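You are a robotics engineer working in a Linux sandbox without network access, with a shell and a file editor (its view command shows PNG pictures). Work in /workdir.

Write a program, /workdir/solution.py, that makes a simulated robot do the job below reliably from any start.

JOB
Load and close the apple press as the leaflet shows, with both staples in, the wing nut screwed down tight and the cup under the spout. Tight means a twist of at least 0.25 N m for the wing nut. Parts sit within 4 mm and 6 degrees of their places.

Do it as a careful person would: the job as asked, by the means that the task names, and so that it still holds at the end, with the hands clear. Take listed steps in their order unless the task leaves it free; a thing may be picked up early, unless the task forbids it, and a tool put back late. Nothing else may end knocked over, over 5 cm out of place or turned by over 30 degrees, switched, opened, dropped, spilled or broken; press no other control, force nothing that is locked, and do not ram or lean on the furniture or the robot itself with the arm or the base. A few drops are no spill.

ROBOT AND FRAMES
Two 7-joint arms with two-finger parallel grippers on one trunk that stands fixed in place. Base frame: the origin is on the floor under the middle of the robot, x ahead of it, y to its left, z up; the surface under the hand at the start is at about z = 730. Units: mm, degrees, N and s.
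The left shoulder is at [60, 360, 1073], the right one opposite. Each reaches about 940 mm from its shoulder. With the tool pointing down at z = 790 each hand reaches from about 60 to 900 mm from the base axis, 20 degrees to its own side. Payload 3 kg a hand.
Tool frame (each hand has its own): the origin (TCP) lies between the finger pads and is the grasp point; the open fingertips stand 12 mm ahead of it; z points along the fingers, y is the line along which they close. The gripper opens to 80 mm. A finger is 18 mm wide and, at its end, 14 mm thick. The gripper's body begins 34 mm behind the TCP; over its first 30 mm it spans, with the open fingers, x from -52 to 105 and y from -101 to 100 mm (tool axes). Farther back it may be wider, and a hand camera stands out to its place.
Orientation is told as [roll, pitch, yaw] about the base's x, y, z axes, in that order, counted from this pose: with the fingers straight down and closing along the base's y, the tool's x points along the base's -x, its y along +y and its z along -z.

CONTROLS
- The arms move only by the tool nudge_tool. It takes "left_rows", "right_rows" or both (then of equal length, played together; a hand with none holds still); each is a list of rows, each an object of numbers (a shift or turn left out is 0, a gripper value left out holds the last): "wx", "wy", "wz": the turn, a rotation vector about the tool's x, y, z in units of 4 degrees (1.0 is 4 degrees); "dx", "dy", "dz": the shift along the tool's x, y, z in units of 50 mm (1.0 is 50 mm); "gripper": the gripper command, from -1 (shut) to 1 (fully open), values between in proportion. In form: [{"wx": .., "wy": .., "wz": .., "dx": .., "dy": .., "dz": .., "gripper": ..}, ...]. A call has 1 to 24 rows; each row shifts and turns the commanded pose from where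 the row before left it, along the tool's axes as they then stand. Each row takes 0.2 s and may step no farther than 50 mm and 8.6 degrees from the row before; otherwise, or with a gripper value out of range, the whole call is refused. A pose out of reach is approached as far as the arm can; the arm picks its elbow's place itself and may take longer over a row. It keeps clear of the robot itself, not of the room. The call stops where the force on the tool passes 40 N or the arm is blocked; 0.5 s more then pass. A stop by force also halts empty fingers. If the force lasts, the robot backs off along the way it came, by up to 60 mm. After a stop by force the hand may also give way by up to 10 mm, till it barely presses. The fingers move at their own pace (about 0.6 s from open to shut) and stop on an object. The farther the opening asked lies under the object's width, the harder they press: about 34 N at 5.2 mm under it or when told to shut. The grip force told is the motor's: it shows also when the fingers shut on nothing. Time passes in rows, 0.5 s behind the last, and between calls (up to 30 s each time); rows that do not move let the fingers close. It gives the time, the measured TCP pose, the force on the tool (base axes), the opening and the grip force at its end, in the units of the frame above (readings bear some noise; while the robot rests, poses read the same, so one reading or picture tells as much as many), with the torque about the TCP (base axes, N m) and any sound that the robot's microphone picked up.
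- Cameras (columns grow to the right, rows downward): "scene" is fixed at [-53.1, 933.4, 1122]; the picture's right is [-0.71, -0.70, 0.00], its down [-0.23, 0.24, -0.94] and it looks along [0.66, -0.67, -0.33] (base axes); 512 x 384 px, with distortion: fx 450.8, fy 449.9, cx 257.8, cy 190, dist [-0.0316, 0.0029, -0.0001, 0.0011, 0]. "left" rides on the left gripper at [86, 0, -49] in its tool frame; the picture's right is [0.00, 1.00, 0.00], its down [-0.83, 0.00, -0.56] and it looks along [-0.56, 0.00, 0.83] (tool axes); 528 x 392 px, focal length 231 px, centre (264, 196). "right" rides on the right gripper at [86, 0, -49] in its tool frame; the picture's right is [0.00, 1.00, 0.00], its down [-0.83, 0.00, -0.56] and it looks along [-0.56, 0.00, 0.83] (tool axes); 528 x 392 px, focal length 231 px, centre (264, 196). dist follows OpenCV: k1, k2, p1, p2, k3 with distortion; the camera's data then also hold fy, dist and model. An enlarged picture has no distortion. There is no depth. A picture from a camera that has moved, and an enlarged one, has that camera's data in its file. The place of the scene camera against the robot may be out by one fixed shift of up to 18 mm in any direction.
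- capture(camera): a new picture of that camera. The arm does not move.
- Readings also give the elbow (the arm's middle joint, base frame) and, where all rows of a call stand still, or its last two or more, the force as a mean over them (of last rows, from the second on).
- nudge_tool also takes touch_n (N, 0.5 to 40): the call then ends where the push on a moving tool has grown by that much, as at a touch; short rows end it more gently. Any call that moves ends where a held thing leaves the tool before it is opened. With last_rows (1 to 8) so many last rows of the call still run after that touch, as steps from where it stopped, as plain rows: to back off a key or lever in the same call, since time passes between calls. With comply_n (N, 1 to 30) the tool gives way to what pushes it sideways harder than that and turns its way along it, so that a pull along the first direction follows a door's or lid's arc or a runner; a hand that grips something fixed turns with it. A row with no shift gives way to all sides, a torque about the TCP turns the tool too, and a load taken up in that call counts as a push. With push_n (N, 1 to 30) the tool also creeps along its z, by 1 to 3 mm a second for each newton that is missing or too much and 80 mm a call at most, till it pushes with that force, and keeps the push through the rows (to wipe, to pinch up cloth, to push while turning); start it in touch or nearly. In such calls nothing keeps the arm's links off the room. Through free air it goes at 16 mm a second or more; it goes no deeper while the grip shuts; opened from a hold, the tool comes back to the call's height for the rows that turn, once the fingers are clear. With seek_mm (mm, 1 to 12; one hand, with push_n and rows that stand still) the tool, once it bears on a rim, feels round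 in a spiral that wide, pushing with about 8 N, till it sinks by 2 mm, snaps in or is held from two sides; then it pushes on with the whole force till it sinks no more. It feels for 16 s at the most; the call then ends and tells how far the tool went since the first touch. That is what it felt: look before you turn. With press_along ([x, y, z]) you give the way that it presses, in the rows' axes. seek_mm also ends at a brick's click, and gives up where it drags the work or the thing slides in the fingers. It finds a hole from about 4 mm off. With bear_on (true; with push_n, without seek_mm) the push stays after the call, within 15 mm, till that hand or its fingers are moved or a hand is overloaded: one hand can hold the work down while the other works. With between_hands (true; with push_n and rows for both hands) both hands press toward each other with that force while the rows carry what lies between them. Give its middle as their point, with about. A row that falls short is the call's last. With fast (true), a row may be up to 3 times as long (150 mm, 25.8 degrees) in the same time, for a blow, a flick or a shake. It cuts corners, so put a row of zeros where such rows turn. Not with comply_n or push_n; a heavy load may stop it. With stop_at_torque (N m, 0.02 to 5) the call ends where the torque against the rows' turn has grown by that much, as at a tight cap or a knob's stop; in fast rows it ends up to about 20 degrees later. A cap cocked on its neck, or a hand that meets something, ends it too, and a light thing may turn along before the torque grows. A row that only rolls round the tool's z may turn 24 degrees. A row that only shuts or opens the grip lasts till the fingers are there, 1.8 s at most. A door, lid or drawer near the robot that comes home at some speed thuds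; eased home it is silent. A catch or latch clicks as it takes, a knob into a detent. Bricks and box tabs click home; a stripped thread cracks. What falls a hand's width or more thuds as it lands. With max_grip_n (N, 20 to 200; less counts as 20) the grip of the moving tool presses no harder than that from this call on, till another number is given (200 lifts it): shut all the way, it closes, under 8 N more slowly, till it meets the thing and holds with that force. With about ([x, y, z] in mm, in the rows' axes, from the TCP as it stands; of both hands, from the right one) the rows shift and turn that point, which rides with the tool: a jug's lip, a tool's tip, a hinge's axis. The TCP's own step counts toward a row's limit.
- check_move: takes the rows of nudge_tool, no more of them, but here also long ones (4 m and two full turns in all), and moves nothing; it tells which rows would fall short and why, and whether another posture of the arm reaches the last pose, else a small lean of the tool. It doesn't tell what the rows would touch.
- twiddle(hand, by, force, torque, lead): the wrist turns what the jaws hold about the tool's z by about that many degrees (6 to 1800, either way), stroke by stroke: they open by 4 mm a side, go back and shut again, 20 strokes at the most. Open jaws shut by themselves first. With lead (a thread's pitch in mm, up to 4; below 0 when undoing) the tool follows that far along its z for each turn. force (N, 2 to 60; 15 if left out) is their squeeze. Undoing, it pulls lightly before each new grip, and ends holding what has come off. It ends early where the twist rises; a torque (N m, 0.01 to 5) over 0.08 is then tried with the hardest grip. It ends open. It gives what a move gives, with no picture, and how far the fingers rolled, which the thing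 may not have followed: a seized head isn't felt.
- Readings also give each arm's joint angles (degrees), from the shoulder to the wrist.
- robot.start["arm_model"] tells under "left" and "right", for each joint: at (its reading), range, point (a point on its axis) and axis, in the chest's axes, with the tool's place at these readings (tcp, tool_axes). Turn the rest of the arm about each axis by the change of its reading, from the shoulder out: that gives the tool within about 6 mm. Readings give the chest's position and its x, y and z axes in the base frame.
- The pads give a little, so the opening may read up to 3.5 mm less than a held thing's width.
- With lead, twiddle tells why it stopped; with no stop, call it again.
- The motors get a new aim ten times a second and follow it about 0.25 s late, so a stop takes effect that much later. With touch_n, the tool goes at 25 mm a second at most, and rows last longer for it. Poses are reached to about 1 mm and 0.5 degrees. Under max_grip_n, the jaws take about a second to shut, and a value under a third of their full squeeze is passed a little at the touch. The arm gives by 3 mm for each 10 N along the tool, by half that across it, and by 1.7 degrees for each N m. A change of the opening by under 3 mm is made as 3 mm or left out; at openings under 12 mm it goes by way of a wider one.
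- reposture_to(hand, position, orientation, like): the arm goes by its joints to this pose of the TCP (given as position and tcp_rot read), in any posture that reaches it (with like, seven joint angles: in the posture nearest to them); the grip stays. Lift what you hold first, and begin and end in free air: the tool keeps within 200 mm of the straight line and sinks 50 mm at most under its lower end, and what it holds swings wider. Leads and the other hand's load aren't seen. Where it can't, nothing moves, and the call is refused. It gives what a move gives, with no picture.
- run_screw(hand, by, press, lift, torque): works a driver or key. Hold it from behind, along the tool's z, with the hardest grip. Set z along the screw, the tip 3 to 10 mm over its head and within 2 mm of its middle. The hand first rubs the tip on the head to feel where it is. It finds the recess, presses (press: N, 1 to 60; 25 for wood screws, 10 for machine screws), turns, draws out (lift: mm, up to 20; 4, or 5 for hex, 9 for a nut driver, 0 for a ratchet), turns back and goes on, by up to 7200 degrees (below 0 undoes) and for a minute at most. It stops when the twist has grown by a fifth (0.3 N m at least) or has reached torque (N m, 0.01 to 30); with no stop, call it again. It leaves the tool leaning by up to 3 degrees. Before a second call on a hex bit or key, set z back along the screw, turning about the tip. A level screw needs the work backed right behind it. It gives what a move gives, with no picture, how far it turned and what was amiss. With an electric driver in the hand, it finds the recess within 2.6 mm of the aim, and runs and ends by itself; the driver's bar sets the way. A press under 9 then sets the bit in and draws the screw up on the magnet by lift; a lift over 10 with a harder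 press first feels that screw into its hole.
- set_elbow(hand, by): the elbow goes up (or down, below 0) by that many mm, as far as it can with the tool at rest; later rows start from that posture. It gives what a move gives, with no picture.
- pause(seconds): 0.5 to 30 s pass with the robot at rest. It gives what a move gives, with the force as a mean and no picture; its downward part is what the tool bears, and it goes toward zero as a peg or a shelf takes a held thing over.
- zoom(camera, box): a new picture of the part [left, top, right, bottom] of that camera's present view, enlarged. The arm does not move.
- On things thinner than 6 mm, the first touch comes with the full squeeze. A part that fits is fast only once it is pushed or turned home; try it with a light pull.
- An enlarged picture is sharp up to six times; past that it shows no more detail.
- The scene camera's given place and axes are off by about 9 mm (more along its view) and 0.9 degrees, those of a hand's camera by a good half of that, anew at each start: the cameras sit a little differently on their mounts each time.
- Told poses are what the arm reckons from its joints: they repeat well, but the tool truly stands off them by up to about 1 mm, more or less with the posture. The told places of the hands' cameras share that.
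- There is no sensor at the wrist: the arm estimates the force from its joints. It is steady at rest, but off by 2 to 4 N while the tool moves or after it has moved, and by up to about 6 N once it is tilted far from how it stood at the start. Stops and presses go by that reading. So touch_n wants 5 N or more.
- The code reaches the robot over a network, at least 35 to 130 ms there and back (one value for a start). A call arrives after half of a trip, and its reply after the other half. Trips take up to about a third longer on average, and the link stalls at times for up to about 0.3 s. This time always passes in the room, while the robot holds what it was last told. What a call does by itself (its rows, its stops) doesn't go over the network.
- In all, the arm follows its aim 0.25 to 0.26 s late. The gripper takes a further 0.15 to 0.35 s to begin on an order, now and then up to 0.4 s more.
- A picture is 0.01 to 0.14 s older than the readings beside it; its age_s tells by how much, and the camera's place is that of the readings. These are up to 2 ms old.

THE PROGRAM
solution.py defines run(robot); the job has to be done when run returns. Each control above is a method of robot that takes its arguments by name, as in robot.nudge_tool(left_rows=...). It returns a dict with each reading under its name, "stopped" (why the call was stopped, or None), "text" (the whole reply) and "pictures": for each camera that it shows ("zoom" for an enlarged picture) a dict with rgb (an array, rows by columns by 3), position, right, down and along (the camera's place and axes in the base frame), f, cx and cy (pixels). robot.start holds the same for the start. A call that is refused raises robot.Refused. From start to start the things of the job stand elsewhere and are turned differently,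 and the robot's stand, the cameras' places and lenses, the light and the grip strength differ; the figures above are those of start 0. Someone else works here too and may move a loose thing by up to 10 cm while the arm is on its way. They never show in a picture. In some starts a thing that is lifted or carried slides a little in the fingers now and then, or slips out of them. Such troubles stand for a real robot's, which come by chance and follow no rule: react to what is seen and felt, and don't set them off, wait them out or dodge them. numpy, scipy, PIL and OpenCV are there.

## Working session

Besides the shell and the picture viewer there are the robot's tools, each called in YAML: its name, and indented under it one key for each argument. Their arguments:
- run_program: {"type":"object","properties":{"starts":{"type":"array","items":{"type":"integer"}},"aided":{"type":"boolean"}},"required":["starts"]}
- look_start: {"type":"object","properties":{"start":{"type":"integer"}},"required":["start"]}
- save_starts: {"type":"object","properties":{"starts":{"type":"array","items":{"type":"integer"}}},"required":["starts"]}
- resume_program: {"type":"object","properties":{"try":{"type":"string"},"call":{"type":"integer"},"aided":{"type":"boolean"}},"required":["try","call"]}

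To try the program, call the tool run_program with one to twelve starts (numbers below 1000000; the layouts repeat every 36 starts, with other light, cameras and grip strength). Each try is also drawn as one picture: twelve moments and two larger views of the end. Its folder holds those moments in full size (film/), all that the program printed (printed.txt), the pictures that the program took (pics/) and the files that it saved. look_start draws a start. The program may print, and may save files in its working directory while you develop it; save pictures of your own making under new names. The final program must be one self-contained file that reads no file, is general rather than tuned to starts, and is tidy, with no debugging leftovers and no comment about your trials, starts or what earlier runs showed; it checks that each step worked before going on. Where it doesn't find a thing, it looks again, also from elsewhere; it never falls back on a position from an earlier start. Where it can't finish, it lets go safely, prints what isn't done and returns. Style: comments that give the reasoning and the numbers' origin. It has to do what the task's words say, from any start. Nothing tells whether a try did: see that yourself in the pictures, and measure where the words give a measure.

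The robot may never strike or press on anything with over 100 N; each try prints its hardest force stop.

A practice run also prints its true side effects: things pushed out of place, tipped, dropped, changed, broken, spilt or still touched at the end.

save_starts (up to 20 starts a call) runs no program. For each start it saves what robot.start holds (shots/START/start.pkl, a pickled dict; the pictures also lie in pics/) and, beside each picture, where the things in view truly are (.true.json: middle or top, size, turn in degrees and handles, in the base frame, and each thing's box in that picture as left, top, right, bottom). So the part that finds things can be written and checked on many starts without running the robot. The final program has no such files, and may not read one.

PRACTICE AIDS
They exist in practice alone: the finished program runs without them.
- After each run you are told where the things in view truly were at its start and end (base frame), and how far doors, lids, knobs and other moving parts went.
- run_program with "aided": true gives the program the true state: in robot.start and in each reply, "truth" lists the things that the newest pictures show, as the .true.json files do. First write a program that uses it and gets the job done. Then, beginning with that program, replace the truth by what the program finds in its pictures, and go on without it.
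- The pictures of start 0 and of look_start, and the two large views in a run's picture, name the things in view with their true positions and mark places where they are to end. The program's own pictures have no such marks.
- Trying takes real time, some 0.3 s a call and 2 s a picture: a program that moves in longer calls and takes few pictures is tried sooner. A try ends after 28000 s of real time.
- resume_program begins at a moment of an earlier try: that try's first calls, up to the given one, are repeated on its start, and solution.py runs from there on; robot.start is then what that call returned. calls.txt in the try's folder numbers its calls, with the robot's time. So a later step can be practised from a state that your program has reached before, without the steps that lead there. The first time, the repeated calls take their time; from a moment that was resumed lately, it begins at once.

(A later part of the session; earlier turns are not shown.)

run_program:
  starts: [39,41,43,47]
  aided: true

```text
start 39: the program ran to its end; ended at 1788 s after 998 calls; force stops 0; side effects: none; picture: runs/019_start39/film.png
truly, at the start (base frame, mm): press stand middle [405.0, 205.0, 854.0], turned 171.0 degrees; basket half middle [409.0, 539.0, 774.0], turned -81.0 degrees; pomace bag middle [876.0, 292.0, 767.0], turned -150.0 degrees; press board middle [643.0, -98.0, 744.0], turned -99.0 degrees; basket staple middle [677.0, 644.0, 764.0], turned -96.0 degrees; press block middle [385.0, -64.0, 741.0], turned 169.0 degrees; press block middle [671.0, -249.0, 741.0], turned 137.0 degrees; basket half middle [594.0, 468.0, 774.0], turned -115.0 degrees; pomace bag middle [792.0, 487.0, 767.0], turned 94.0 degrees; press board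 middle [764.0, -52.0, 744.0], turned -88.0 degrees; basket staple middle [615.0, 651.0, 764.0], turned -96.0 degrees; press block middle [625.0, 99.0, 741.0], turned -175.0 degrees; press block middle [385.0, -220.0, 741.0], turned 164.0 degrees; thrust plate middle [551.0, -292.0, 740.0], turned 153.0 degrees; juice cup middle [590.0, 786.0, 752.0], turned 38.0 degrees; wing nut middle [769.0, -270.0, 745.0], turned -82.0 degrees
truly, at the end (base frame, mm): press stand middle [405.0, 205.0, 854.0], turned 171.0 degrees; basket half middle [451.0, 242.0, 850.0], turned -8.0 degrees; pomace bag middle [438.0, 160.0, 847.0], turned 171.0 degrees; press board middle [643.0, -98.0, 744.0], turned -99.0 degrees; basket staple middle [539.0, 186.0, 880.0], turned 173.0 degrees; press block middle [385.0, -64.0, 741.0], turned 169.0 degrees; press block middle [671.0, -249.0, 741.0], turned 137.0 degrees; basket half middle [439.0, 156.0, 850.0], turned 172.0 degrees; pomace bag middle [452.0, 240.0, 847.0], turned -8.0 degrees; press board middle [764.0, -52.0, 744.0], turned -88.0 degrees; basket staple middle [463.0, 496.0, 734.0], turned 148.0 degrees; press block middle [625.0, 99.0, 741.0], turned -175.0 degrees; press block middle [385.0, -220.0, 741.0], turned 164.0 degrees; thrust plate middle [551.0, -292.0, 740.0], turned 153.0 degrees; juice cup middle [590.0, 786.0, 752.0], turned 38.0 degrees; wing nut middle [769.0, -270.0, 745.0], turned -82.0 degrees
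60 Looking again: the bag slipped out of the fingers.
182 Looking again: the basket half slipped out of the fingers.
303 Looking again: the staple slipped out of the fingers.
354 Looking again: the staple is no longer where it was.
405 Looking again: the staple is no longer where it was.
456 Looking again: the staple is no longer where it was.
507 Looking again: the staple is no longer where it was.
593 Looking again: the staple is no longer where it was.
643 Looking again: the staple is no longer where it was.
695 Looking again: the staple is no longer where it was.
746 Looking again: the staple is no longer where it was.
796 Looking again: the staple is no longer where it was.
848 Looking again: the staple is no longer where it was.
898 Looking again: the staple is no longer where it was.
950 Looking again: the staple is no longer where it was.
995 Giving up: the staple did not get into its place.
998 Not done: staple not in place; board not in place; board not in place; block not in place; block not in place; block not in place; block not in place; thrust plate not in place; wing nut not in place; cup not in place; wing nut not tight.

start 41: the program ran to its end; ended at 3118 s after 1802 calls; force stops 0; side effects: none; picture: runs/019_start41/film.png
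truly, at the start (base frame, mm): press stand middle [554.0, 282.0, 854.0], turned -87.0 degrees; basket half middle [339.0, 667.0, 774.0], turned 100.0 degrees; pomace bag middle [838.0, 520.0, 767.0], turned 18.0 degrees; press board middle [642.0, 12.0, 744.0], turned -97.0 degrees; basket staple middle [578.0, 765.0, 764.0], turned -98.0 degrees; press block middle [542.0, 27.0, 741.0], turned -143.0 degrees; press block middle [396.0, -179.0, 741.0], turned 113.0 degrees; basket half middle [641.0, 588.0, 774.0], turned -103.0 degrees; pomace bag middle [826.0, 705.0, 767.0], turned -97.0 degrees; press board middle [755.0, 22.0, 744.0], turned -89.0 degrees; basket staple middle [517.0, 774.0, 764.0], turned -98.0 degrees; press block middle [362.0, 54.0, 741.0], turned 34.0 degrees; press block middle [547.0, -112.0, 741.0], turned -173.0 degrees; thrust plate middle [657.0, -151.0, 740.0], turned -124.0 degrees; juice cup middle [590.0, 860.0, 752.0], turned -90.0 degrees; wing nut middle [804.0, -211.0, 745.0], turned -74.0 degrees
truly, at the end (base frame, mm): press stand middle [554.0, 282.0, 854.0], turned -87.0 degrees; basket half middle [506.0, 321.0, 850.0], turned 93.0 degrees; pomace bag middle [509.0, 321.0, 847.0], turned 93.0 degrees; press board middle [587.0, 325.0, 898.0], turned -86.0 degrees; basket staple middle [544.0, 418.0, 880.0], turned -91.0 degrees; press block middle [549.0, 364.0, 907.0], turned -87.0 degrees; press block middle [553.0, 284.0, 907.0], turned 93.0 degrees; basket half middle [594.0, 325.0, 850.0], turned -86.0 degrees; pomace bag middle [594.0, 326.0, 847.0], turned -86.0 degrees; press board middle [512.0, 321.0, 898.0], turned 93.0 degrees; basket staple middle [557.0, 229.0, 880.0], turned -89.0 degrees; press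 block middle [582.0, 326.0, 929.0], turned 3.0 degrees; press block middle [522.0, 322.0, 929.0], turned -176.0 degrees; thrust plate middle [551.0, 323.0, 950.0], turned -122.0 degrees; juice cup middle [578.0, 715.0, 754.0], turned 0.0 degrees; wing nut middle [551.0, 322.0, 975.0], turned 122.0 degrees
283 Looking again: the stand is no longer where it was.
355 Looking again: the stand is no longer where it was.
426 high board
483 Looking again: the block slipped out of the fingers.
629 Looking again: the thrust plate slipped out of the fingers.
927 Looking again: the cup slipped out of the fingers.
1009 Looking again: the cup is not to be seen.
1088 Looking again: the cup is not to be seen.
1167 Looking again: the cup is not to be seen.
1246 Looking again: the cup is not to be seen.
1325 Looking again: the cup is not to be seen.
1404 Looking again: the cup is not to be seen.
1483 Looking again: the cup is not to be seen.
1562 Looking again: the cup is not to be seen.
1641 Looking again: the cup is not to be seen.
1720 Looking again: the cup is not to be seen.
1799 Giving up: the cup did not get into its place.
1802 Not done: cup not in place.

start 43: the program ran to its end; ended at 1183 s after 764 calls; force stops 0; side effects: none; picture: runs/019_start43/film.png
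truly, at the start (base frame, mm): press stand middle [585.0, 135.0, 854.0], turned -90.0 degrees; basket half middle [378.0, 217.0, 774.0], turned -103.0 degrees; pomace bag middle [773.0, 344.0, 767.0], turned 75.0 degrees; press board middle [640.0, -149.0, 744.0], turned -86.0 degrees; basket staple middle [701.0, 645.0, 764.0], turned -69.0 degrees; press block middle [321.0, -80.0, 741.0], turned -110.0 degrees; press block middle [432.0, -206.0, 741.0], turned -90.0 degrees; basket half middle [564.0, 418.0, 774.0], turned -66.0 degrees; pomace bag middle [832.0, 595.0, 767.0], turned -31.0 degrees; press board middle [747.0, -149.0, 744.0], turned -97.0 degrees; basket staple middle [643.0, 623.0, 764.0], turned -69.0 degrees; press block middle [517.0, -115.0, 741.0], turned 132.0 degrees; press block middle [497.0, -272.0, 741.0], turned 92.0 degrees; thrust plate middle [659.0, -289.0, 740.0], turned -95.0 degrees; juice cup middle [309.0, 528.0, 752.0], turned 26.0 degrees; wing nut middle [766.0, -333.0, 745.0], turned 120.0 degrees
truly, at the end (base frame, mm): press stand middle [585.0, 135.0, 854.0], turned -90.0 degrees; basket half middle [629.0, 175.0, 850.0], turned -90.0 degrees; pomace bag middle [545.0, 173.0, 847.0], turned 89.0 degrees; basket half middle [542.0, 176.0, 850.0], turned 90.0 degrees; pomace bag middle [627.0, 174.0, 847.0], turned -91.0 degrees; basket staple middle [585.0, 80.0, 880.0], turned -92.0 degrees; juice cup middle [585.0, 29.0, 770.0], turned -34.0 degrees
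84 Looking again: the bag slipped out of the fingers.
389 Looking again: the block slipped out of the fingers.
764 The press is loaded and closed, the cup is under the spout.

start 47: the program ran to its end; ended at 1738 s after 945 calls; force stops 0; side effects: none; picture: runs/019_start47/film.png
truly, at the start (base frame, mm): press stand middle [585.0, 77.0, 854.0], turned -90.0 degrees; basket half middle [331.0, 348.0, 774.0], turned -73.0 degrees; pomace bag middle [772.0, 131.0, 767.0], turned 97.0 degrees; press board middle [637.0, -200.0, 744.0], turned -82.0 degrees; basket staple middle [614.0, 600.0, 764.0], turned -58.0 degrees; press block middle [515.0, -122.0, 741.0], turned -89.0 degrees; press block middle [442.0, -203.0, 741.0], turned -99.0 degrees; basket half middle [584.0, 374.0, 774.0], turned -98.0 degrees; pomace bag middle [810.0, 457.0, 767.0], turned 97.0 degrees; press board middle [747.0, -172.0, 744.0], turned -90.0 degrees; basket staple middle [561.0, 568.0, 764.0], turned -58.0 degrees; press block middle [371.0, -5.0, 741.0], turned -165.0 degrees; press block middle [443.0, -297.0, 741.0], turned 159.0 degrees; thrust plate middle [642.0, -402.0, 740.0], turned 10.0 degrees; juice cup middle [773.0, 262.0, 752.0], turned 52.0 degrees; wing nut middle [735.0, -351.0, 745.0], turned -92.0 degrees
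truly, at the end (base frame, mm): press stand middle [585.0, 77.0, 854.0], turned -90.0 degrees; basket half middle [627.0, 127.0, 853.0], turned -91.0 degrees; pomace bag middle [622.0, 123.0, 847.0], turned -92.0 degrees; press board middle [637.0, -200.0, 744.0], turned -82.0 degrees; basket staple middle [740.0, 562.0, 734.0], turned 28.0 degrees; press block middle [515.0, -122.0, 741.0], turned -89.0 degrees; press block middle [442.0, -203.0, 741.0], turned -99.0 degrees; basket half middle [540.0, 124.0, 852.0], turned 90.0 degrees; pomace bag middle [545.0, 120.0, 847.0], turned 91.0 degrees; press board middle [747.0, -172.0, 744.0], turned -90.0 degrees; basket staple middle [584.0, 221.0, 880.0], turned -85.0 degrees; press block middle [371.0, -5.0, 741.0], turned -165.0 degrees; press block middle [443.0, -297.0, 741.0], turned 159.0 degrees; thrust plate middle [642.0, -402.0, 740.0], turned 10.0 degrees; juice cup middle [773.0, 262.0, 752.0], turned 52.0 degrees; wing nut middle [735.0, -351.0, 745.0], turned -92.0 degrees
100 high bag
230 pin miss
238 pin miss
244 pin miss
252 pin miss
260 pin miss
268 pin miss
273 high staple
278 Looking again: the staple does not go down into its place.
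330 Looking again: the staple has moved.
382 Looking again: the staple has moved.
434 Looking again: the staple is no longer where it was.
486 Looking again: the staple is no longer where it was.
537 Looking again: the staple is no longer where it was.
588 Looking again: the staple is no longer where it was.
639 Looking again: the staple is no longer where it was.
691 Looking again: the staple has moved.
743 Looking again: the staple is no longer where it was.
794 Looking again: the staple is no longer where it was.
846 Looking again: the staple is no longer where it was.
897 Looking again: the staple is no longer where it was.
942 Giving up: the staple did not get into its place.
945 Not done: staple not in place; board not in place; board not in place; block not in place; block not in place; block not in place; block not in place; thrust plate not in place; wing nut not in place; cup not in place; wing nut not tight.
```

```bash
cd /workdir; cut -c1-200 runs/019_start43/dev.txt | grep -v "stopped: stopped in row [0-9]* (.* hand): the force on the tool changed" | head -230
```

```text
44      loc staple 0.5 127 by [0.0, -0.3, 0.0] 0.0 err [0.1, 0.9, 0.0] -0.3 tilt 0.0/0
44 survey 10 missing [] 56
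44 == bag left lean 15 roll 0.0 skew 0 cost 1.6 place [773.0, 345.0, 767.0] grip [26.0, 42.0, 60.0] t 77.2
50      loc bag 0.83 189 by [0.4, -0.5, 0.0] 0.4 err [0.2, 0.5, 0.0] 0.0 tilt 0.0/0
50      loc bag 0.85 38 by [0.3, 1.0, 0.0] 0.1 err [1.2, 3.3, 0.0] -0.3 tilt 0.0/0
53      loc bag 0.71 223 by [0.1, 0.6, 0.0] 0.2 err [0.3, 1.1, 0.0] -0.2 tilt 0.0/0
56      held bag 0.77 178 by [-0.3, 1.7, -0.2] 0.5 err [0.5, 1.7, -0.0] -0.2 tilt 0.4/0
60      held bag 0.81 178 by [0.4, -1.1, 0.2] 0.8 err [-0.2, 1.9, 0.1] 0.2 tilt 0.9/0
60      press [0.89, 83.0] by [0.9, -0.5] 0.5 err [0.2, 0.9, -0.3] -0.5 tilt 0.0/0
62      held bag 0.8 178 by [0.2, 0.1, 0.1] 0.2 err [-0.2, 2.0, 0.8] -0.3 tilt 0.1/0
62      press [0.95, 157.0] by [-0.2, -0.3] 0.2 err [0.2, 0.6, -0.3] -0.3 tilt 0.0/0
65      lower True [0.2, -0.5, 0.5] w 55.1 F [1.0, 1.5, -3.6]
70      press [0.92, 509.0] by [-0.2, 0.2] 0.1 err [0.0, 0.9, -0.3] -0.2 tilt 0.0/0
70      loc bag 0.86 419 by [0.0, -1.3, -0.0] 0.3 err [-0.1, 0.6, -0.0] 0.0 tilt 0.0/0
70      misfit 0.48
70 == bag left lean -15 roll 0.0 skew 0 cost 2.2 place [833.0, 598.0, 767.0] grip [-26.0, 42.0, 60.0] t 141.5
76      loc bag 0.77 163 by [-0.5, -2.7, 0.0] 0.3 err [0.7, 0.5, 0.0] -0.0 tilt 0.0/0
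79      loc bag 0.59 183 by [0.4, 0.2, -0.0] 0.5 err [1.1, 0.7, -0.0] 0.4 tilt 0.0/0
82      held bag 0.65 171 by [0.4, 0.2, 0.8] 0.5 err [0.9, -0.5, 0.6] -0.0 tilt 0.3/0
84       stopped: stopped in row 5 (left hand): the held thing left the tool; the commanded pose is now the measured o
84 PRINT Looking again: the bag slipped out of the fingers.
129 survey 10 missing [] 7
129 == bag left lean 15 roll 0.0 skew 0 cost 3.3 place [796.0, 630.0, 767.0] grip [-26.0, 42.0, 60.0] t 243.7
131       reposture
135      loc bag 0.85 188 by [-0.2, 0.3, 0.0] 0.2 err [-0.6, 1.3, 0.0] 0.5 tilt 0.0/0
138      loc bag 0.69 222 by [-0.6, 0.1, 0.0] 0.1 err [-1.2, 1.3, 0.0] 0.4 tilt 0.0/0
144      held bag 0.74 179 by [-1.3, 1.5, -0.4] 1.3 err [-1.2, 1.2, 0.6] 1.3 tilt 1.1/0
149      held bag 0.81 178 by [-0.7, 0.6, 0.4] 0.7 err [0.8, 2.2, 1.1] 0.5 tilt 0.4/1
149      press [0.74, 63.0] by [0.1, -0.1] 0.3 err [-0.1, 1.3, -0.3] 0.2 tilt 0.0/0
151      held bag 0.85 178 by [0.1, -0.5, 0.4] 0.2 err [1.4, 1.3, 0.8] 0.9 tilt 0.4/1
151      press [0.92, 98.0] by [0.8, -0.7] 0.5 err [0.3, 0.6, -0.3] -0.3 tilt 0.0/0
156      lower True [0.0, 0.1, 1.4] w 55.1 F [1.3, 0.2, -5.2]
161      press [0.79, 390.0] by [-0.3, -0.0] 0.0 err [0.1, 0.5, -0.3] -0.3 tilt 0.0/0
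161      loc bag 0.72 413 by [-1.1, -1.0, -0.0] 0.5 err [-0.0, 0.4, -0.0] 0.2 tilt 0.0/0
161      misfit 0.41
161 == basket half left lean 45 roll 0.0 skew 0 cost 4.1 place [378.0, 218.0, 774.0] grip [0.0, 79.0, 86.0] t 298.5
167      loc basket half 0.79 359 by [-1.0, -0.5, -0.0] 0.3 err [-0.6, 0.0, -0.1] -0.2 tilt 0.0/0
170      loc basket half 0.77 280 by [0.2, 0.0, -0.0] 0.1 err [-0.4, 0.0, -0.1] -0.1 tilt 0.0/0
173      held basket half 0.67 233 by [0.3, 1.3, 0.3] 1.2 err [0.1, -0.2, 0.0] 0.7 tilt 0.6/0
177      held basket half 0.74 232 by [-0.9, -0.3, -0.4] 0.7 err [-0.4, -0.5, 0.6] 0.1 tilt 0.5/0
177      press [0.66, 118.0] by [-0.6, -0.3] 0.0 err [-0.5, 0.3, -0.3] -0.3 tilt 0.0/0
179      held basket half 0.76 230 by [0.3, -0.6, 0.2] 0.3 err [-0.2, 0.4, -0.2] -0.2 tilt 0.4/0
179      press [0.76, 131.0] by [-0.3, -0.1] 0.0 err [-0.7, 0.1, -0.3] -0.2 tilt 0.0/0
184      lower True [0.4, -1.0, 7.0] w 9.2 F [1.8, 1.7, -1.0]
189      press [0.77, 369.0] by [-0.3, 0.0] 0.1 err [-1.0, 0.2, -0.3] -0.1 tilt 0.0/0
189      loc basket half 0.74 535 by [0.4, -0.3, 0.0] 0.2 err [-0.2, -0.4, -0.1] -0.4 tilt 0.0/0
189      misfit 0.26
189 == basket half left lean 45 roll 0.0 skew 0 cost 4.8 place [563.0, 419.0, 774.0] grip [22.0, 76.0, 86.0] t 335.0
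194      loc basket half 0.8 402 by [-0.3, -1.1, 0.0] 0.1 err [-0.3, 0.3, -0.1] -0.0 tilt 0.0/0
197      loc basket half 0.79 321 by [-0.2, 0.3, 0.0] 0.1 err [-0.5, 0.6, -0.1] 0.1 tilt 0.0/0
202      held basket half 0.77 268 by [-0.7, 1.5, -0.2] 1.3 err [-0.5, 0.6, -0.1] 0.7 tilt 0.3/0
206      held basket half 0.79 273 by [0.3, 1.6, -0.7] 0.5 err [0.5, 0.9, -0.4] -0.3 tilt 0.4/1
206      press [0.66, 172.0] by [0.6, 1.5] 0.3 err [-0.6, 1.7, -0.3] -0.4 tilt 0.0/0
208      held basket half 0.8 235 by [0.2, 0.2, 0.9] 0.6 err [0.8, 1.5, 0.0] 0.4 tilt 1.0/0
208      press [0.82, 163.0] by [0.5, -0.5] 0.2 err [0.0, 1.2, -0.3] -0.2 tilt 0.0/0
211      lower True [0.4, -0.1, 7.0] w 8.9 F [-1.2, -0.3, -1.3]
216      press [0.85, 460.0] by [0.5, 0.0] 0.0 err [0.5, 1.2, -0.3] -0.2 tilt 0.0/0
216      loc basket half 0.77 558 by [0.9, -0.2, -0.0] 0.0 err [0.0, 1.2, -0.1] -0.2 tilt 0.0/0
216      misfit 0.15
216 == staple left lean 0 roll 0.0 skew 0 cost 0.2 place [700.0, 646.0, 764.0] grip [2.0, 0.0, 53.0] t 366.4
222      loc staple 0.79 101 by [0.5, -0.6, 0.0] 0.5 err [-0.3, 0.6, 0.0] 0.0 tilt 0.0/0
222      loc staple 0.7 103 by [-1.1, 0.4, 0.0] 0.1 err [-0.2, 1.0, 0.0] 0.8 tilt 0.0/0
225      loc staple 0.72 149 by [-0.5, -0.3, 0.0] 0.2 err [-0.8, 0.3, 0.0] -0.2 tilt 0.0/0
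231      held staple 0.81 153 by [-0.5, 0.0, -1.1] 0.4 err [-0.5, -0.1, -0.1] -0.4 tilt 0.4/0
235      held staple 0.76 145 by [-0.1, -0.7, 0.3] 0.2 err [-0.8, 0.4, -0.1] -0.1 tilt 0.3/0
235      press [0.76, 311.0] by [-1.4, -0.9] 0.0 err [-0.8, 0.4, -0.3] -0.2 tilt 0.0/0
237      held staple 0.73 144 by [-0.0, -0.1, 0.0] 0.1 err [-1.0, 0.4, -0.2] -0.2 tilt 0.2/0
237      press [0.77, 306.0] by [0.0, 0.3] 0.0 err [-0.8, 0.7, -0.3] -0.2 tilt 0.0/0
246      lower True [-0.3, 0.0, 0.3] w 21.8 F [1.6, -0.3, -2.0]
246      pin True ['err [-1.4, 0.7, -0.1] -0.3 tilt 0.0/0', 'err [0.1, -0.1, -0.1] -0.3 tilt 0.0/0']
251      press [0.76, 681.0] by [0.2, 0.1] 0.1 err [-0.5, 0.7, -0.3] -0.0 tilt 0.0/0
251      loc staple 0.76 227 by [0.5, 0.1, -0.0] 0.4 err [-0.8, 0.8, -0.0] 0.4 tilt 0.0/0
251      misfit 0.19
251 == staple left lean 20 roll 0.0 skew 0 cost 1.0 place [643.0, 624.0, 764.0] grip [-2.0, 0.0, 55.0] t 412.6
257      loc staple 0.73 87 by [0.4, 0.3, 0.0] 0.3 err [0.1, 1.4, 0.0] 0.6 tilt 0.0/0
260      loc staple 0.81 137 by [0.3, -0.3, -0.0] 0.6 err [0.4, 1.1, -0.0] -0.1 tilt 0.0/0
263      held staple 0.74 104 by [0.3, 0.2, -0.2] 0.3 err [-0.1, 1.4, -0.0] 1.2 tilt 0.2/1
267      held staple 0.87 114 by [-0.2, -0.6, 0.1] 0.9 err [0.3, 1.1, 0.5] 1.1 tilt 0.7/1
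267      press [0.8, 372.0] by [0.8, 0.5] 0.1 err [0.3, 1.3, -0.3] -0.1 tilt 0.0/0
269      held staple 0.85 110 by [0.1, 0.3, -0.1] 0.3 err [-0.1, 0.8, -0.1] 0.3 tilt 0.4/1
269      press [0.78, 357.0] by [-0.1, -0.1] 0.0 err [0.1, 1.2, -0.3] -0.1 tilt 0.0/0
278      lower True [-0.3, -0.2, 0.2] w 21.5 F [-0.1, -0.8, -0.3]
278      pin True ['err [-0.5, 1.1, -0.1] 0.1 tilt 0.0/0', 'err [0.8, 0.2, -0.1] -0.4 tilt 0.0/0']
283      press [0.78, 757.0] by [0.1, 0.1] 0.0 err [0.2, 1.3, -0.3] -0.1 tilt 0.0/0
283      loc staple 0.65 198 by [0.3, -0.4, 0.0] 1.2 err [0.3, 0.8, -0.0] 0.7 tilt 0.0/0
283      misfit 0.26
283 == board left lean 0 roll 0.0 skew 0 cost 0.5 place [640.0, -148.0, 744.0] grip [0.0, 41.0, 26.0] t 458.8
288      loc board 0.76 374 by [0.6, -0.8, 0.0] 0.0 err [-0.2, 0.0, -0.4] 0.3 tilt 0.0/0
288      loc board 0.66 225 by [1.4, -1.0, 0.0] 0.4 err [0.0, -0.3, -0.4] -0.2 tilt 0.0/0
291      loc board 0.67 499 by [0.5, -0.1, 0.0] 0.2 err [0.4, -0.0, -0.4] 0.1 tilt 0.0/0
296      held board 0.71 462 by [0.8, -0.1, 1.4] 0.2 err [0.2, -0.0, -0.0] 0.3 tilt 0.3/0
299      held board 0.74 424 by [-0.0, 0.1, -1.0] 0.6 err [0.4, 0.1, 0.0] -0.0 tilt 0.9/1
299      press [0.4, 88.0] by [-0.9, -1.0] 0.4 err [-0.4, 0.3, -0.3] 0.3 tilt 0.0/0
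301      held board 0.76 337 by [-0.3, -0.0, -1.8] 2.7 err [-0.2, -0.1, -0.6] 0.1 tilt 2.8/2
301      press [0.53, 72.0] by [-0.1, 0.1] 0.3 err [-0.7, 0.4, -0.3] -0.1 tilt 0.0/0
306      lower True [0.4, -0.3, 0.5] w 39.2 F [0.8, -2.2, -2.3]
311      press [0.61, 134.0] by [0.5, -0.0] 0.0 err [-0.2, 0.4, -0.3] -0.0 tilt 0.0/0
311      loc board 0.8 572 by [0.2, 0.5, 0.0] 0.3 err [0.2, -0.2, -0.4] -0.4 tilt 0.0/0
311      misfit 0.18
311 == board right lean 0 roll 0.0 skew 0 cost 1.7 place [747.0, -149.0, 744.0] grip [0.0, 41.0, 26.0] t 492.5
320      loc board 0.71 381 by [-0.5, -0.4, 0.0] 0.3 err [-0.5, -0.7, -0.4] 0.1 tilt 0.0/0
323      loc board 0.67 510 by [0.3, -0.1, 0.0] 0.3 err [-0.2, -0.8, -0.4] -0.2 tilt 0.0/0
327      held board 0.68 468 by [0.6, -0.2, -0.0] 0.1 err [0.2, -0.6, -0.7] -0.1 tilt 0.1/0
331      held board 0.65 472 by [-0.8, 0.4, -0.3] 0.9 err [-1.9, 0.8, -1.0] -0.2 tilt 0.9/0
331      press [0.66, 69.0] by [-0.2, 1.7] 0.3 err [-0.6, 2.1, -0.3] -0.3 tilt 0.0/0
333      held board 0.86 357 by [0.6, 0.1, -0.3] 0.4 err [-1.3, 0.5, -1.0] -0.3 tilt 0.4/1
333      press [0.79, 44.0] by [-0.1, 0.1] 0.4 err [-0.4, 2.2, -0.3] 0.1 tilt 0.0/0
338      lower True [0.4, 0.6, -0.1] w 39.2 F [-0.1, -0.7, 0.0]
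343      press [0.88, 80.0] by [-0.4, -0.1] 0.0 err [-0.8, 2.1, -0.3] 0.1 tilt 0.0/0
343      loc board 0.7 431 by [0.4, 2.1, -0.0] 0.7 err [-0.7, 2.2, -0.4] -0.3 tilt 0.0/0
343      misfit 0.77
343 == block left lean -20 roll 0.0 skew 0 cost 2.2 place [432.0, -205.0, 741.0] grip [0.0, -26.0, 17.0] t 539.6
345       reposture
348       reposture
352      loc block 0.83 118 by [-0.2, 0.2, 0.0] 0.3 err [-0.4, 1.5, -0.2] -0.4 tilt 0.0/0
352      loc block 0.55 101 by [0.5, 0.8, 0.0] 0.3 err [0.9, 0.8, -0.2] 0.3 tilt 0.0/0
352      loc block 0.66 160 by [0.1, -1.0, 0.0] 0.5 err [-0.0, -0.1, -0.2] -0.8 tilt 0.0/0
352      loc block 0.82 64 by [-0.7, 0.4, 0.0] 0.7 err [-0.4, 1.5, -0.2] -0.4 tilt 0.0/0
355      loc block 0.65 115 by [-1.9, -0.1, 0.0] 0.1 err [-2.3, 1.4, -0.2] -0.6 tilt 0.0/0
361      held block 0.94 73 by [-0.5, 0.2, 0.7] 0.6 err [-1.0, 0.7, 0.7] 0.3 tilt 0.2/0
365      held block 0.92 73 by [0.1, 0.1, -0.2] 0.3 err [0.0, 0.7, 0.6] 1.1 tilt 0.3/0
365      press [0.6, 129.0] by [0.3, -1.2] 0.1 err [-0.4, 0.9, -0.3] 0.2 tilt 0.0/0
367      held block 0.9 73 by [0.0, 0.2, -0.2] 0.3 err [-0.4, 0.6, 0.3] 1.4 tilt 0.4/0
367      press [0.63, 109.0] by [0.2, 0.4] 0.1 err [-0.2, 1.3, -0.3] 0.3 tilt 0.0/0
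371      lower True [0.2, 0.7, 0.4] w 24.1 F [1.7, -1.5, -2.2]
376      press [0.75, 222.0] by [0.5, -0.0] 0.1 err [0.2, 1.3, -0.3] 0.1 tilt 0.0/0
376      loc block 0.7 204 by [0.3, 1.4, -0.0] 1.2 err [-0.2, 0.8, -0.2] 0.0 tilt 0.0/0
376      misfit 0.49
376 == block left lean 45 roll 0.0 skew 0 cost 1.5 place [321.0, -79.0, 741.0] grip [0.0, -14.0, 18.0] t 597.7
382      loc block 0.79 125 by [0.4, -1.4, 0.0] 0.4 err [0.0, 0.1, -0.2] 0.0 tilt 0.0/0
382      loc block None 0 by [0.0, 0.0, 0.0] 0.0 err [0.9, 0.8, -0.2] 0.3 tilt 0.0/0
385      loc block 0.94 163 by [-0.1, 0.2, 0.0] 0.2 err [-0.1, 0.3, -0.2] -0.2 tilt 0.0/0
389       stopped: stopped in row 4 (left hand): the held thing left the tool; the commanded pose is now the measured o
389 PRINT Looking again: the block slipped out of the fingers.
394       reposture
435 survey 10 missing [] 4
435 == block left lean 35 roll 0.0 skew 0 cost 1.7 place [320.0, -79.0, 741.0] grip [0.0, -14.0, 18.0] t 708.8
441      loc block 0.88 128 by [-0.7, -0.5, -0.0] 0.4 err [-0.6, 0.1, -0.2] 0.2 tilt 0.0/0
441      loc block None 0 by [0.0, 0.0, 0.0] 0.0 err [0.6, 1.3, -0.2] 0.2 tilt 0.0/0
444      loc block 0.92 164 by [0.2, -0.0, 0.0] 0.7 err [-0.4, 0.1, -0.2] -0.5 tilt 0.0/0
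447      held block 0.95 119 by [0.4, 0.1, -0.1] 0.8 err [-0.5, 0.4, -0.2] 0.1 tilt 0.7/0
450      held block 0.9 119 by [0.1, -0.3, -0.1] 0.2 err [-0.0, -0.3, -0.4] 0.4 tilt 0.1/1
450      press [0.84, 163.0] by [0.3, -1.0] 0.0 err [-0.1, 0.5, -0.3] 0.0 tilt 0.0/0
452      held block 0.8 117 by [-0.6, 0.5, -0.4] 0.2 err [-0.2, 0.3, -0.8] -0.2 tilt 0.4/1
452      press [0.76, 137.0] by [-0.3, 0.4] 0.0 err [-0.4, 0.9, -0.3] 0.0 tilt 0.0/0
457      lower True [-0.4, 0.6, -0.2] w 24.1 F [1.2, -0.8, -0.7]
462      press [0.8, 302.0] by [0.0, -0.1] 0.0 err [-0.4, 0.7, -0.3] 0.0 tilt 0.0/0
462      loc block 0.75 282 by [-0.4, 0.3, -0.0] 0.3 err [0.3, 0.2, -0.2] 0.4 tilt 0.0/0
462      misfit 0.19
462 == block left lean 20 roll 0.0 skew 0 cost 1.4 place [518.0, -114.0, 741.0] grip [0.0, 26.0, 17.0] t 748.2
464       reposture
468      loc block 0.84 135 by [-1.1, -0.4, 0.0] 0.4 err [-0.4, 0.9, -0.2] 0.7 tilt 0.0/0
468      loc block 0.76 58 by [-0.5, -0.9, 0.0] 0.8 err [-0.3, 0.1, -0.2] 0.5 tilt 0.0/0
471      loc block 0.83 215 by [0.2, -0.3, 0.0] 0.4 err [-0.2, 0.6, -0.2] 0.3 tilt 0.0/0
477      held block 0.97 161 by [-0.3, 0.8, -0.2] 0.5 err [-0.1, 0.6, -0.5] -0.2 tilt 0.5/0
480      held block 0.85 159 by [0.1, 0.0, -0.1] 0.3 err [-0.8, -0.1, -0.2] 0.3 tilt 0.1/0
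480      press [0.66, 105.0] by [-0.6, 0.2] 0.2 err [-0.8, 0.9, -0.3] 0.3 tilt 0.0/0
482      held block 0.86 159 by [-0.1, -0.0, 0.2] 0.0 err [-0.7, 0.2, -0.8] 0.2 tilt 0.1/0
482      press [0.64, 59.0] by [0.1, -0.1] 0.2 err [-0.8, 0.8, -0.3] 0.0 tilt 0.0/0
487      lower True [0.2, -0.1, -0.0] w 24.1 F [2.6, -0.3, -0.6]
492      press [0.76, 182.0] by [0.1, 0.2] 0.0 err [-0.7, 1.0, -0.3] 0.0 tilt 0.0/0
492      loc block 0.76 305 by [0.8, -0.1, -0.0] 0.6 err [0.0, 0.7, -0.2] 0.6 tilt 0.0/0
492      misfit 0.27
492 == block left lean 20 roll 0.0 skew 0 cost 1.5 place [497.0, -272.0, 741.0] grip [0.0, 26.0, 17.0] t 789.4
497      loc block 0.87 135 by [-0.3, 1.0, 0.0] 0.8 err [-0.5, 1.1, -0.2] -0.3 tilt 0.0/0
500      loc block 0.81 216 by [0.3, -0.3, 0.0] 0.0 err [-0.3, 0.8, -0.2] -0.3 tilt 0.0/0
505      held block 0.97 163 by [0.8, 1.1, -0.1] 0.5 err [-0.1, 0.5, -0.6] 0.2 tilt 0.2/0
509      held block 0.84 161 by [0.7, 0.5, 1.1] 1.2 err [-0.2, -0.0, 0.2] -0.6 tilt 0.9/0
509      press [0.62, 85.0] by [-0.0, 0.2] 0.1 err [-0.8, 1.2, -0.3] -0.1 tilt 0.0/0
511      held block 0.85 159 by [0.3, -0.0, -0.4] 0.1 err [-0.9, 0.1, -0.0] -0.1 tilt 0.2/1
511      press [0.64, 60.0] by [-0.0, -0.3] 0.5 err [-1.2, 0.9, -0.3] -0.6 tilt 0.0/0
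516      lower True [-0.1, -0.3, 0.3] w 24.1 F [3.5, -0.7, 0.6]
521      press [0.77, 186.0] by [-0.1, 0.0] 0.4 err [-1.1, 1.0, -0.3] -0.2 tilt 0.0/0
521      loc block 0.67 308 by [-0.0, 1.0, 0.0] 0.6 err [-0.8, 1.2, -0.2] 1.0 tilt 0.0/0
521      misfit 0.38
521 == thrust plate right lean 0 roll 0.0 skew 0 cost 0.2 place [659.0, -288.0, 740.0] grip [0.0, 0.0, 20.0] t 825.2
530      loc thrust plate 0.76 307 by [-0.2, 0.6, 0.0] 0.0 err [-0.5, 1.6, 0.0] -0.0 tilt 0.0/0
533      loc thrust plate 0.77 351 by [0.1, -0.2, 0.0] 0.0 err [-0.4, 1.3, 0.0] -0.0 tilt 0.0/0
539      held thrust plate 0.8 310 by [0.6, 1.6, 0.0] 0.3 err [-1.2, 2.0, -0.3] 0.0 tilt 0.4/0
543      held thrust plate 0.76 314 by [-0.4, -0.1, 0.3] 0.4 err [0.2, 2.0, 0.2] 0.0 tilt 0.4/0
543      press [0.77, 192.0] by [0.6, 1.0] 0.1 err [-0.3, 2.0, -0.3] -0.1 tilt 0.0/0
545      held thrust plate 0.77 315 by [0.0, -0.0, -0.0] 0.2 err [-0.6, 1.5, -0.8] 0.0 tilt 0.3/0
545      press [0.8, 203.0] by [0.0, -0.0] 0.1 err [-0.3, 1.9, -0.3] -0.0 tilt 0.0/0
550      lower True [-1.0, -0.9, 0.2] w 33.7 F [1.1, 0.9, -3.4]
555      press [0.76, 402.0] by [0.1, 0.1] 0.0 err [-0.2, 2.0, -0.3] -0.0 tilt 0.0/0
555      loc thrust plate 0.78 519 by [-0.3, -1.1, 0.0] 0.0 err [0.5, 1.8, -0.0] -0.0 tilt 0.0/0
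555      misfit 0.42
555 == wing nut right lean 0 roll 0 skew 0 cost 1.0 place [766.0, -331.0, 745.0] grip [0.0, 0.0, 21.0] t 874.6
561      loc wing nut 0.77 265 by [0.1, -0.2, 0.0] 0.1 err [-0.0, 1.6, 0.0] -0.4 tilt 0.0/0
564      loc wing nut 0.59 354 by [0.6, -0.1, 0.0] 0.2 err [0.6, 1.6, 0.0] -0.6 tilt 0.0/0
570      held wing nut 0.6 291 by [0.0, 1.4, -0.6] 3.1 err [-1.2, 1.9, -0.1] -0.1 tilt 1.6/1
574      held wing nut 0.6 295 by [0.1, -0.9, 0.7] 0.6 err [0.1, 1.8, -0.1] 0.0 tilt 0.6/1
574      press [0.69, 95.0] by [0.2, -0.4] 0.1 err [-0.1, 1.6, -0.3] -0.1 tilt 0.0/0
576      held wing nut 0.61 291 by [-0.4, 0.3, -0.7] 0.4 err [0.0, 1.9, -0.6] -0.5 tilt 0.2/1
576      press [0.67, 97.0] by [-0.3, -0.3] 0.0 err [-0.4, 1.3, -0.3] -0.2 tilt 0.0/0
581      lower True [0.1, 0.5, -1.0] w 33.3 F [2.4, 1.0, -3.2]
583      stroke False [2.0, 1.3, 261.5] w 33.3 F [-1.0, -5.8, 3.6] T -0.07
587      loc wing nut 0.62 305 by [0.8, 0.2, 0.0] 1.1 err [-0.2, 1.9, -1.1] 0.5 tilt 2.2/0
594      stroke False [1.5, 1.0, 262.0] w 35.1 F [1.7, -3.9, 5.4] T 0.02
598      loc wing nut 0.64 309 by [-0.1, -0.0, 0.0] 0.9 err [-0.2, 1.4, 0.4] 0.1 tilt 2.1/0
606      stroke False [2.2, 1.4, 260.6] w 35.1 F [0.9, -5.6, 4.5] T -0.15
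610      loc wing nut 0.58 316 by [1.6, 0.4, -0.0] 1.8 err [0.4, 1.6, -0.0] -0.9 tilt 2.1/0
618      stroke False [1.7, 1.0, 259.6] w 35.5 F [-1.8, -6.9, 5.8] T -0.02
622      loc wing nut 0.63 308 by [-0.6, 0.5, 0.0] 0.9 err [-0.6, 1.9, -0.0] 0.4 tilt 2.2/0
630      stroke False [1.6, 1.0, 258.5] w 35.1 F [0.4, -5.6, 3.9] T -0.03
634      loc wing nut 0.6 310 by [1.5, 0.7, -0.0] 2.2 err [0.3, 2.0, -0.1] -1.3 tilt 2.3/0
641      stroke False [1.9, 0.9, 257.0] w 35.5 F [2.6, -3.4, 5.4] T -0.04
645      loc wing nut 0.62 307 by [-0.4, 0.6, -0.0] 2.1 err [-0.4, 2.0, -0.6] 0.7 tilt 2.3/0
653      stroke False [1.7, 0.7, 256.0] w 35.1 F [0.4, -5.4, 3.5] T -0.02
657      loc wing nut 0.59 312 by [1.4, 0.7, -0.0] 2.9 err [0.1, 2.1, -0.6] -1.6 tilt 2.5/0
665      stroke False [1.6, 0.8, 255.2] w 35.5 F [0.4, -4.9, 6.7] T -0.09
669      loc wing nut 0.63 310 by [-0.7, 1.0, -0.0] 2.4 err [-0.6, 2.3, -0.4] 1.5 tilt 2.4/0
677      stroke False [1.6, 0.8, 253.5] w 35.1 F [-1.2, -3.9, 4.5] T -0.01
681      loc wing nut 0.52 310 by [1.1, 0.7, -0.0] 2.6 err [-0.2, 2.1, -1.1] -0.8 tilt 2.4/0
689      stroke False [2.1, 1.2, 253.5] w 35.5 F [4.4, -1.9, 3.4] T -0.17
693      loc wing nut 0.65 307 by [-0.3, 0.8, -0.0] 1.5 err [-0.4, 2.0, -0.1] 0.7 tilt 2.2/0
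701      stroke False [1.8, 1.1, 253.0] w 35.1 F [2.6, -3.5, 8.3] T -0.04
705      loc wing nut 0.56 313 by [1.6, 0.1, -0.0] 3.5 err [0.3, 1.5, 0.4] -1.8 tilt 2.8/0
710      stroke False [2.2, 1.5, 252.6] w 35.5 F [2.7, -5.5, 4.8] T -0.1
714      loc wing nut 0.58 294 by [-0.5, 0.1, -0.0] 2.1 err [-0.3, 1.4, 1.0] 1.1 tilt 2.8/0
720       stopped: stopped in row 15 (right hand): the torque grew by the amount asked; the commanded pose is now the m
724      stroke True [1.0, 1.3, 252.1] w 35.1 F [0.6, 0.8, -0.5] T -0.59
726 == cup left lean -21 roll 0.0 skew 0 cost 2.5 place [309.0, 529.0, 752.0] grip [5.0, 1.0, 47.0] t 1114.3
731       reposture
735      loc cup 0.81 223 by [0.1, -0.5, 0.0] 0.0 err [0.2, 1.0, 0.2] -0.0 tilt 0.0/0
738      loc cup 0.65 259 by [-0.2, -0.3, 0.0] 0.0 err [0.0, 0.7, 0.2] -0.0 tilt 0.0/0
743      held cup 0.79 219 by [0.7, 0.9, -0.0] 1.8 err [0.3, 0.8, 0.0] -0.0 tilt 1.9/0
747      held cup 0.79 222 by [-0.6, 0.5, 0.3] 0.6 err [0.9, 0.4, 0.1] 0.0 tilt 0.6/2
747      press [0.67, 274.0] by [-0.2, 1.4] 0.3 err [-0.4, 2.7, -0.3] 0.1 tilt 0.0/0
749      held cup 0.79 221 by [-0.5, 0.3, -0.2] 1.3 err [-0.1, 0.5, -0.3] -0.0 tilt 1.1/1
```

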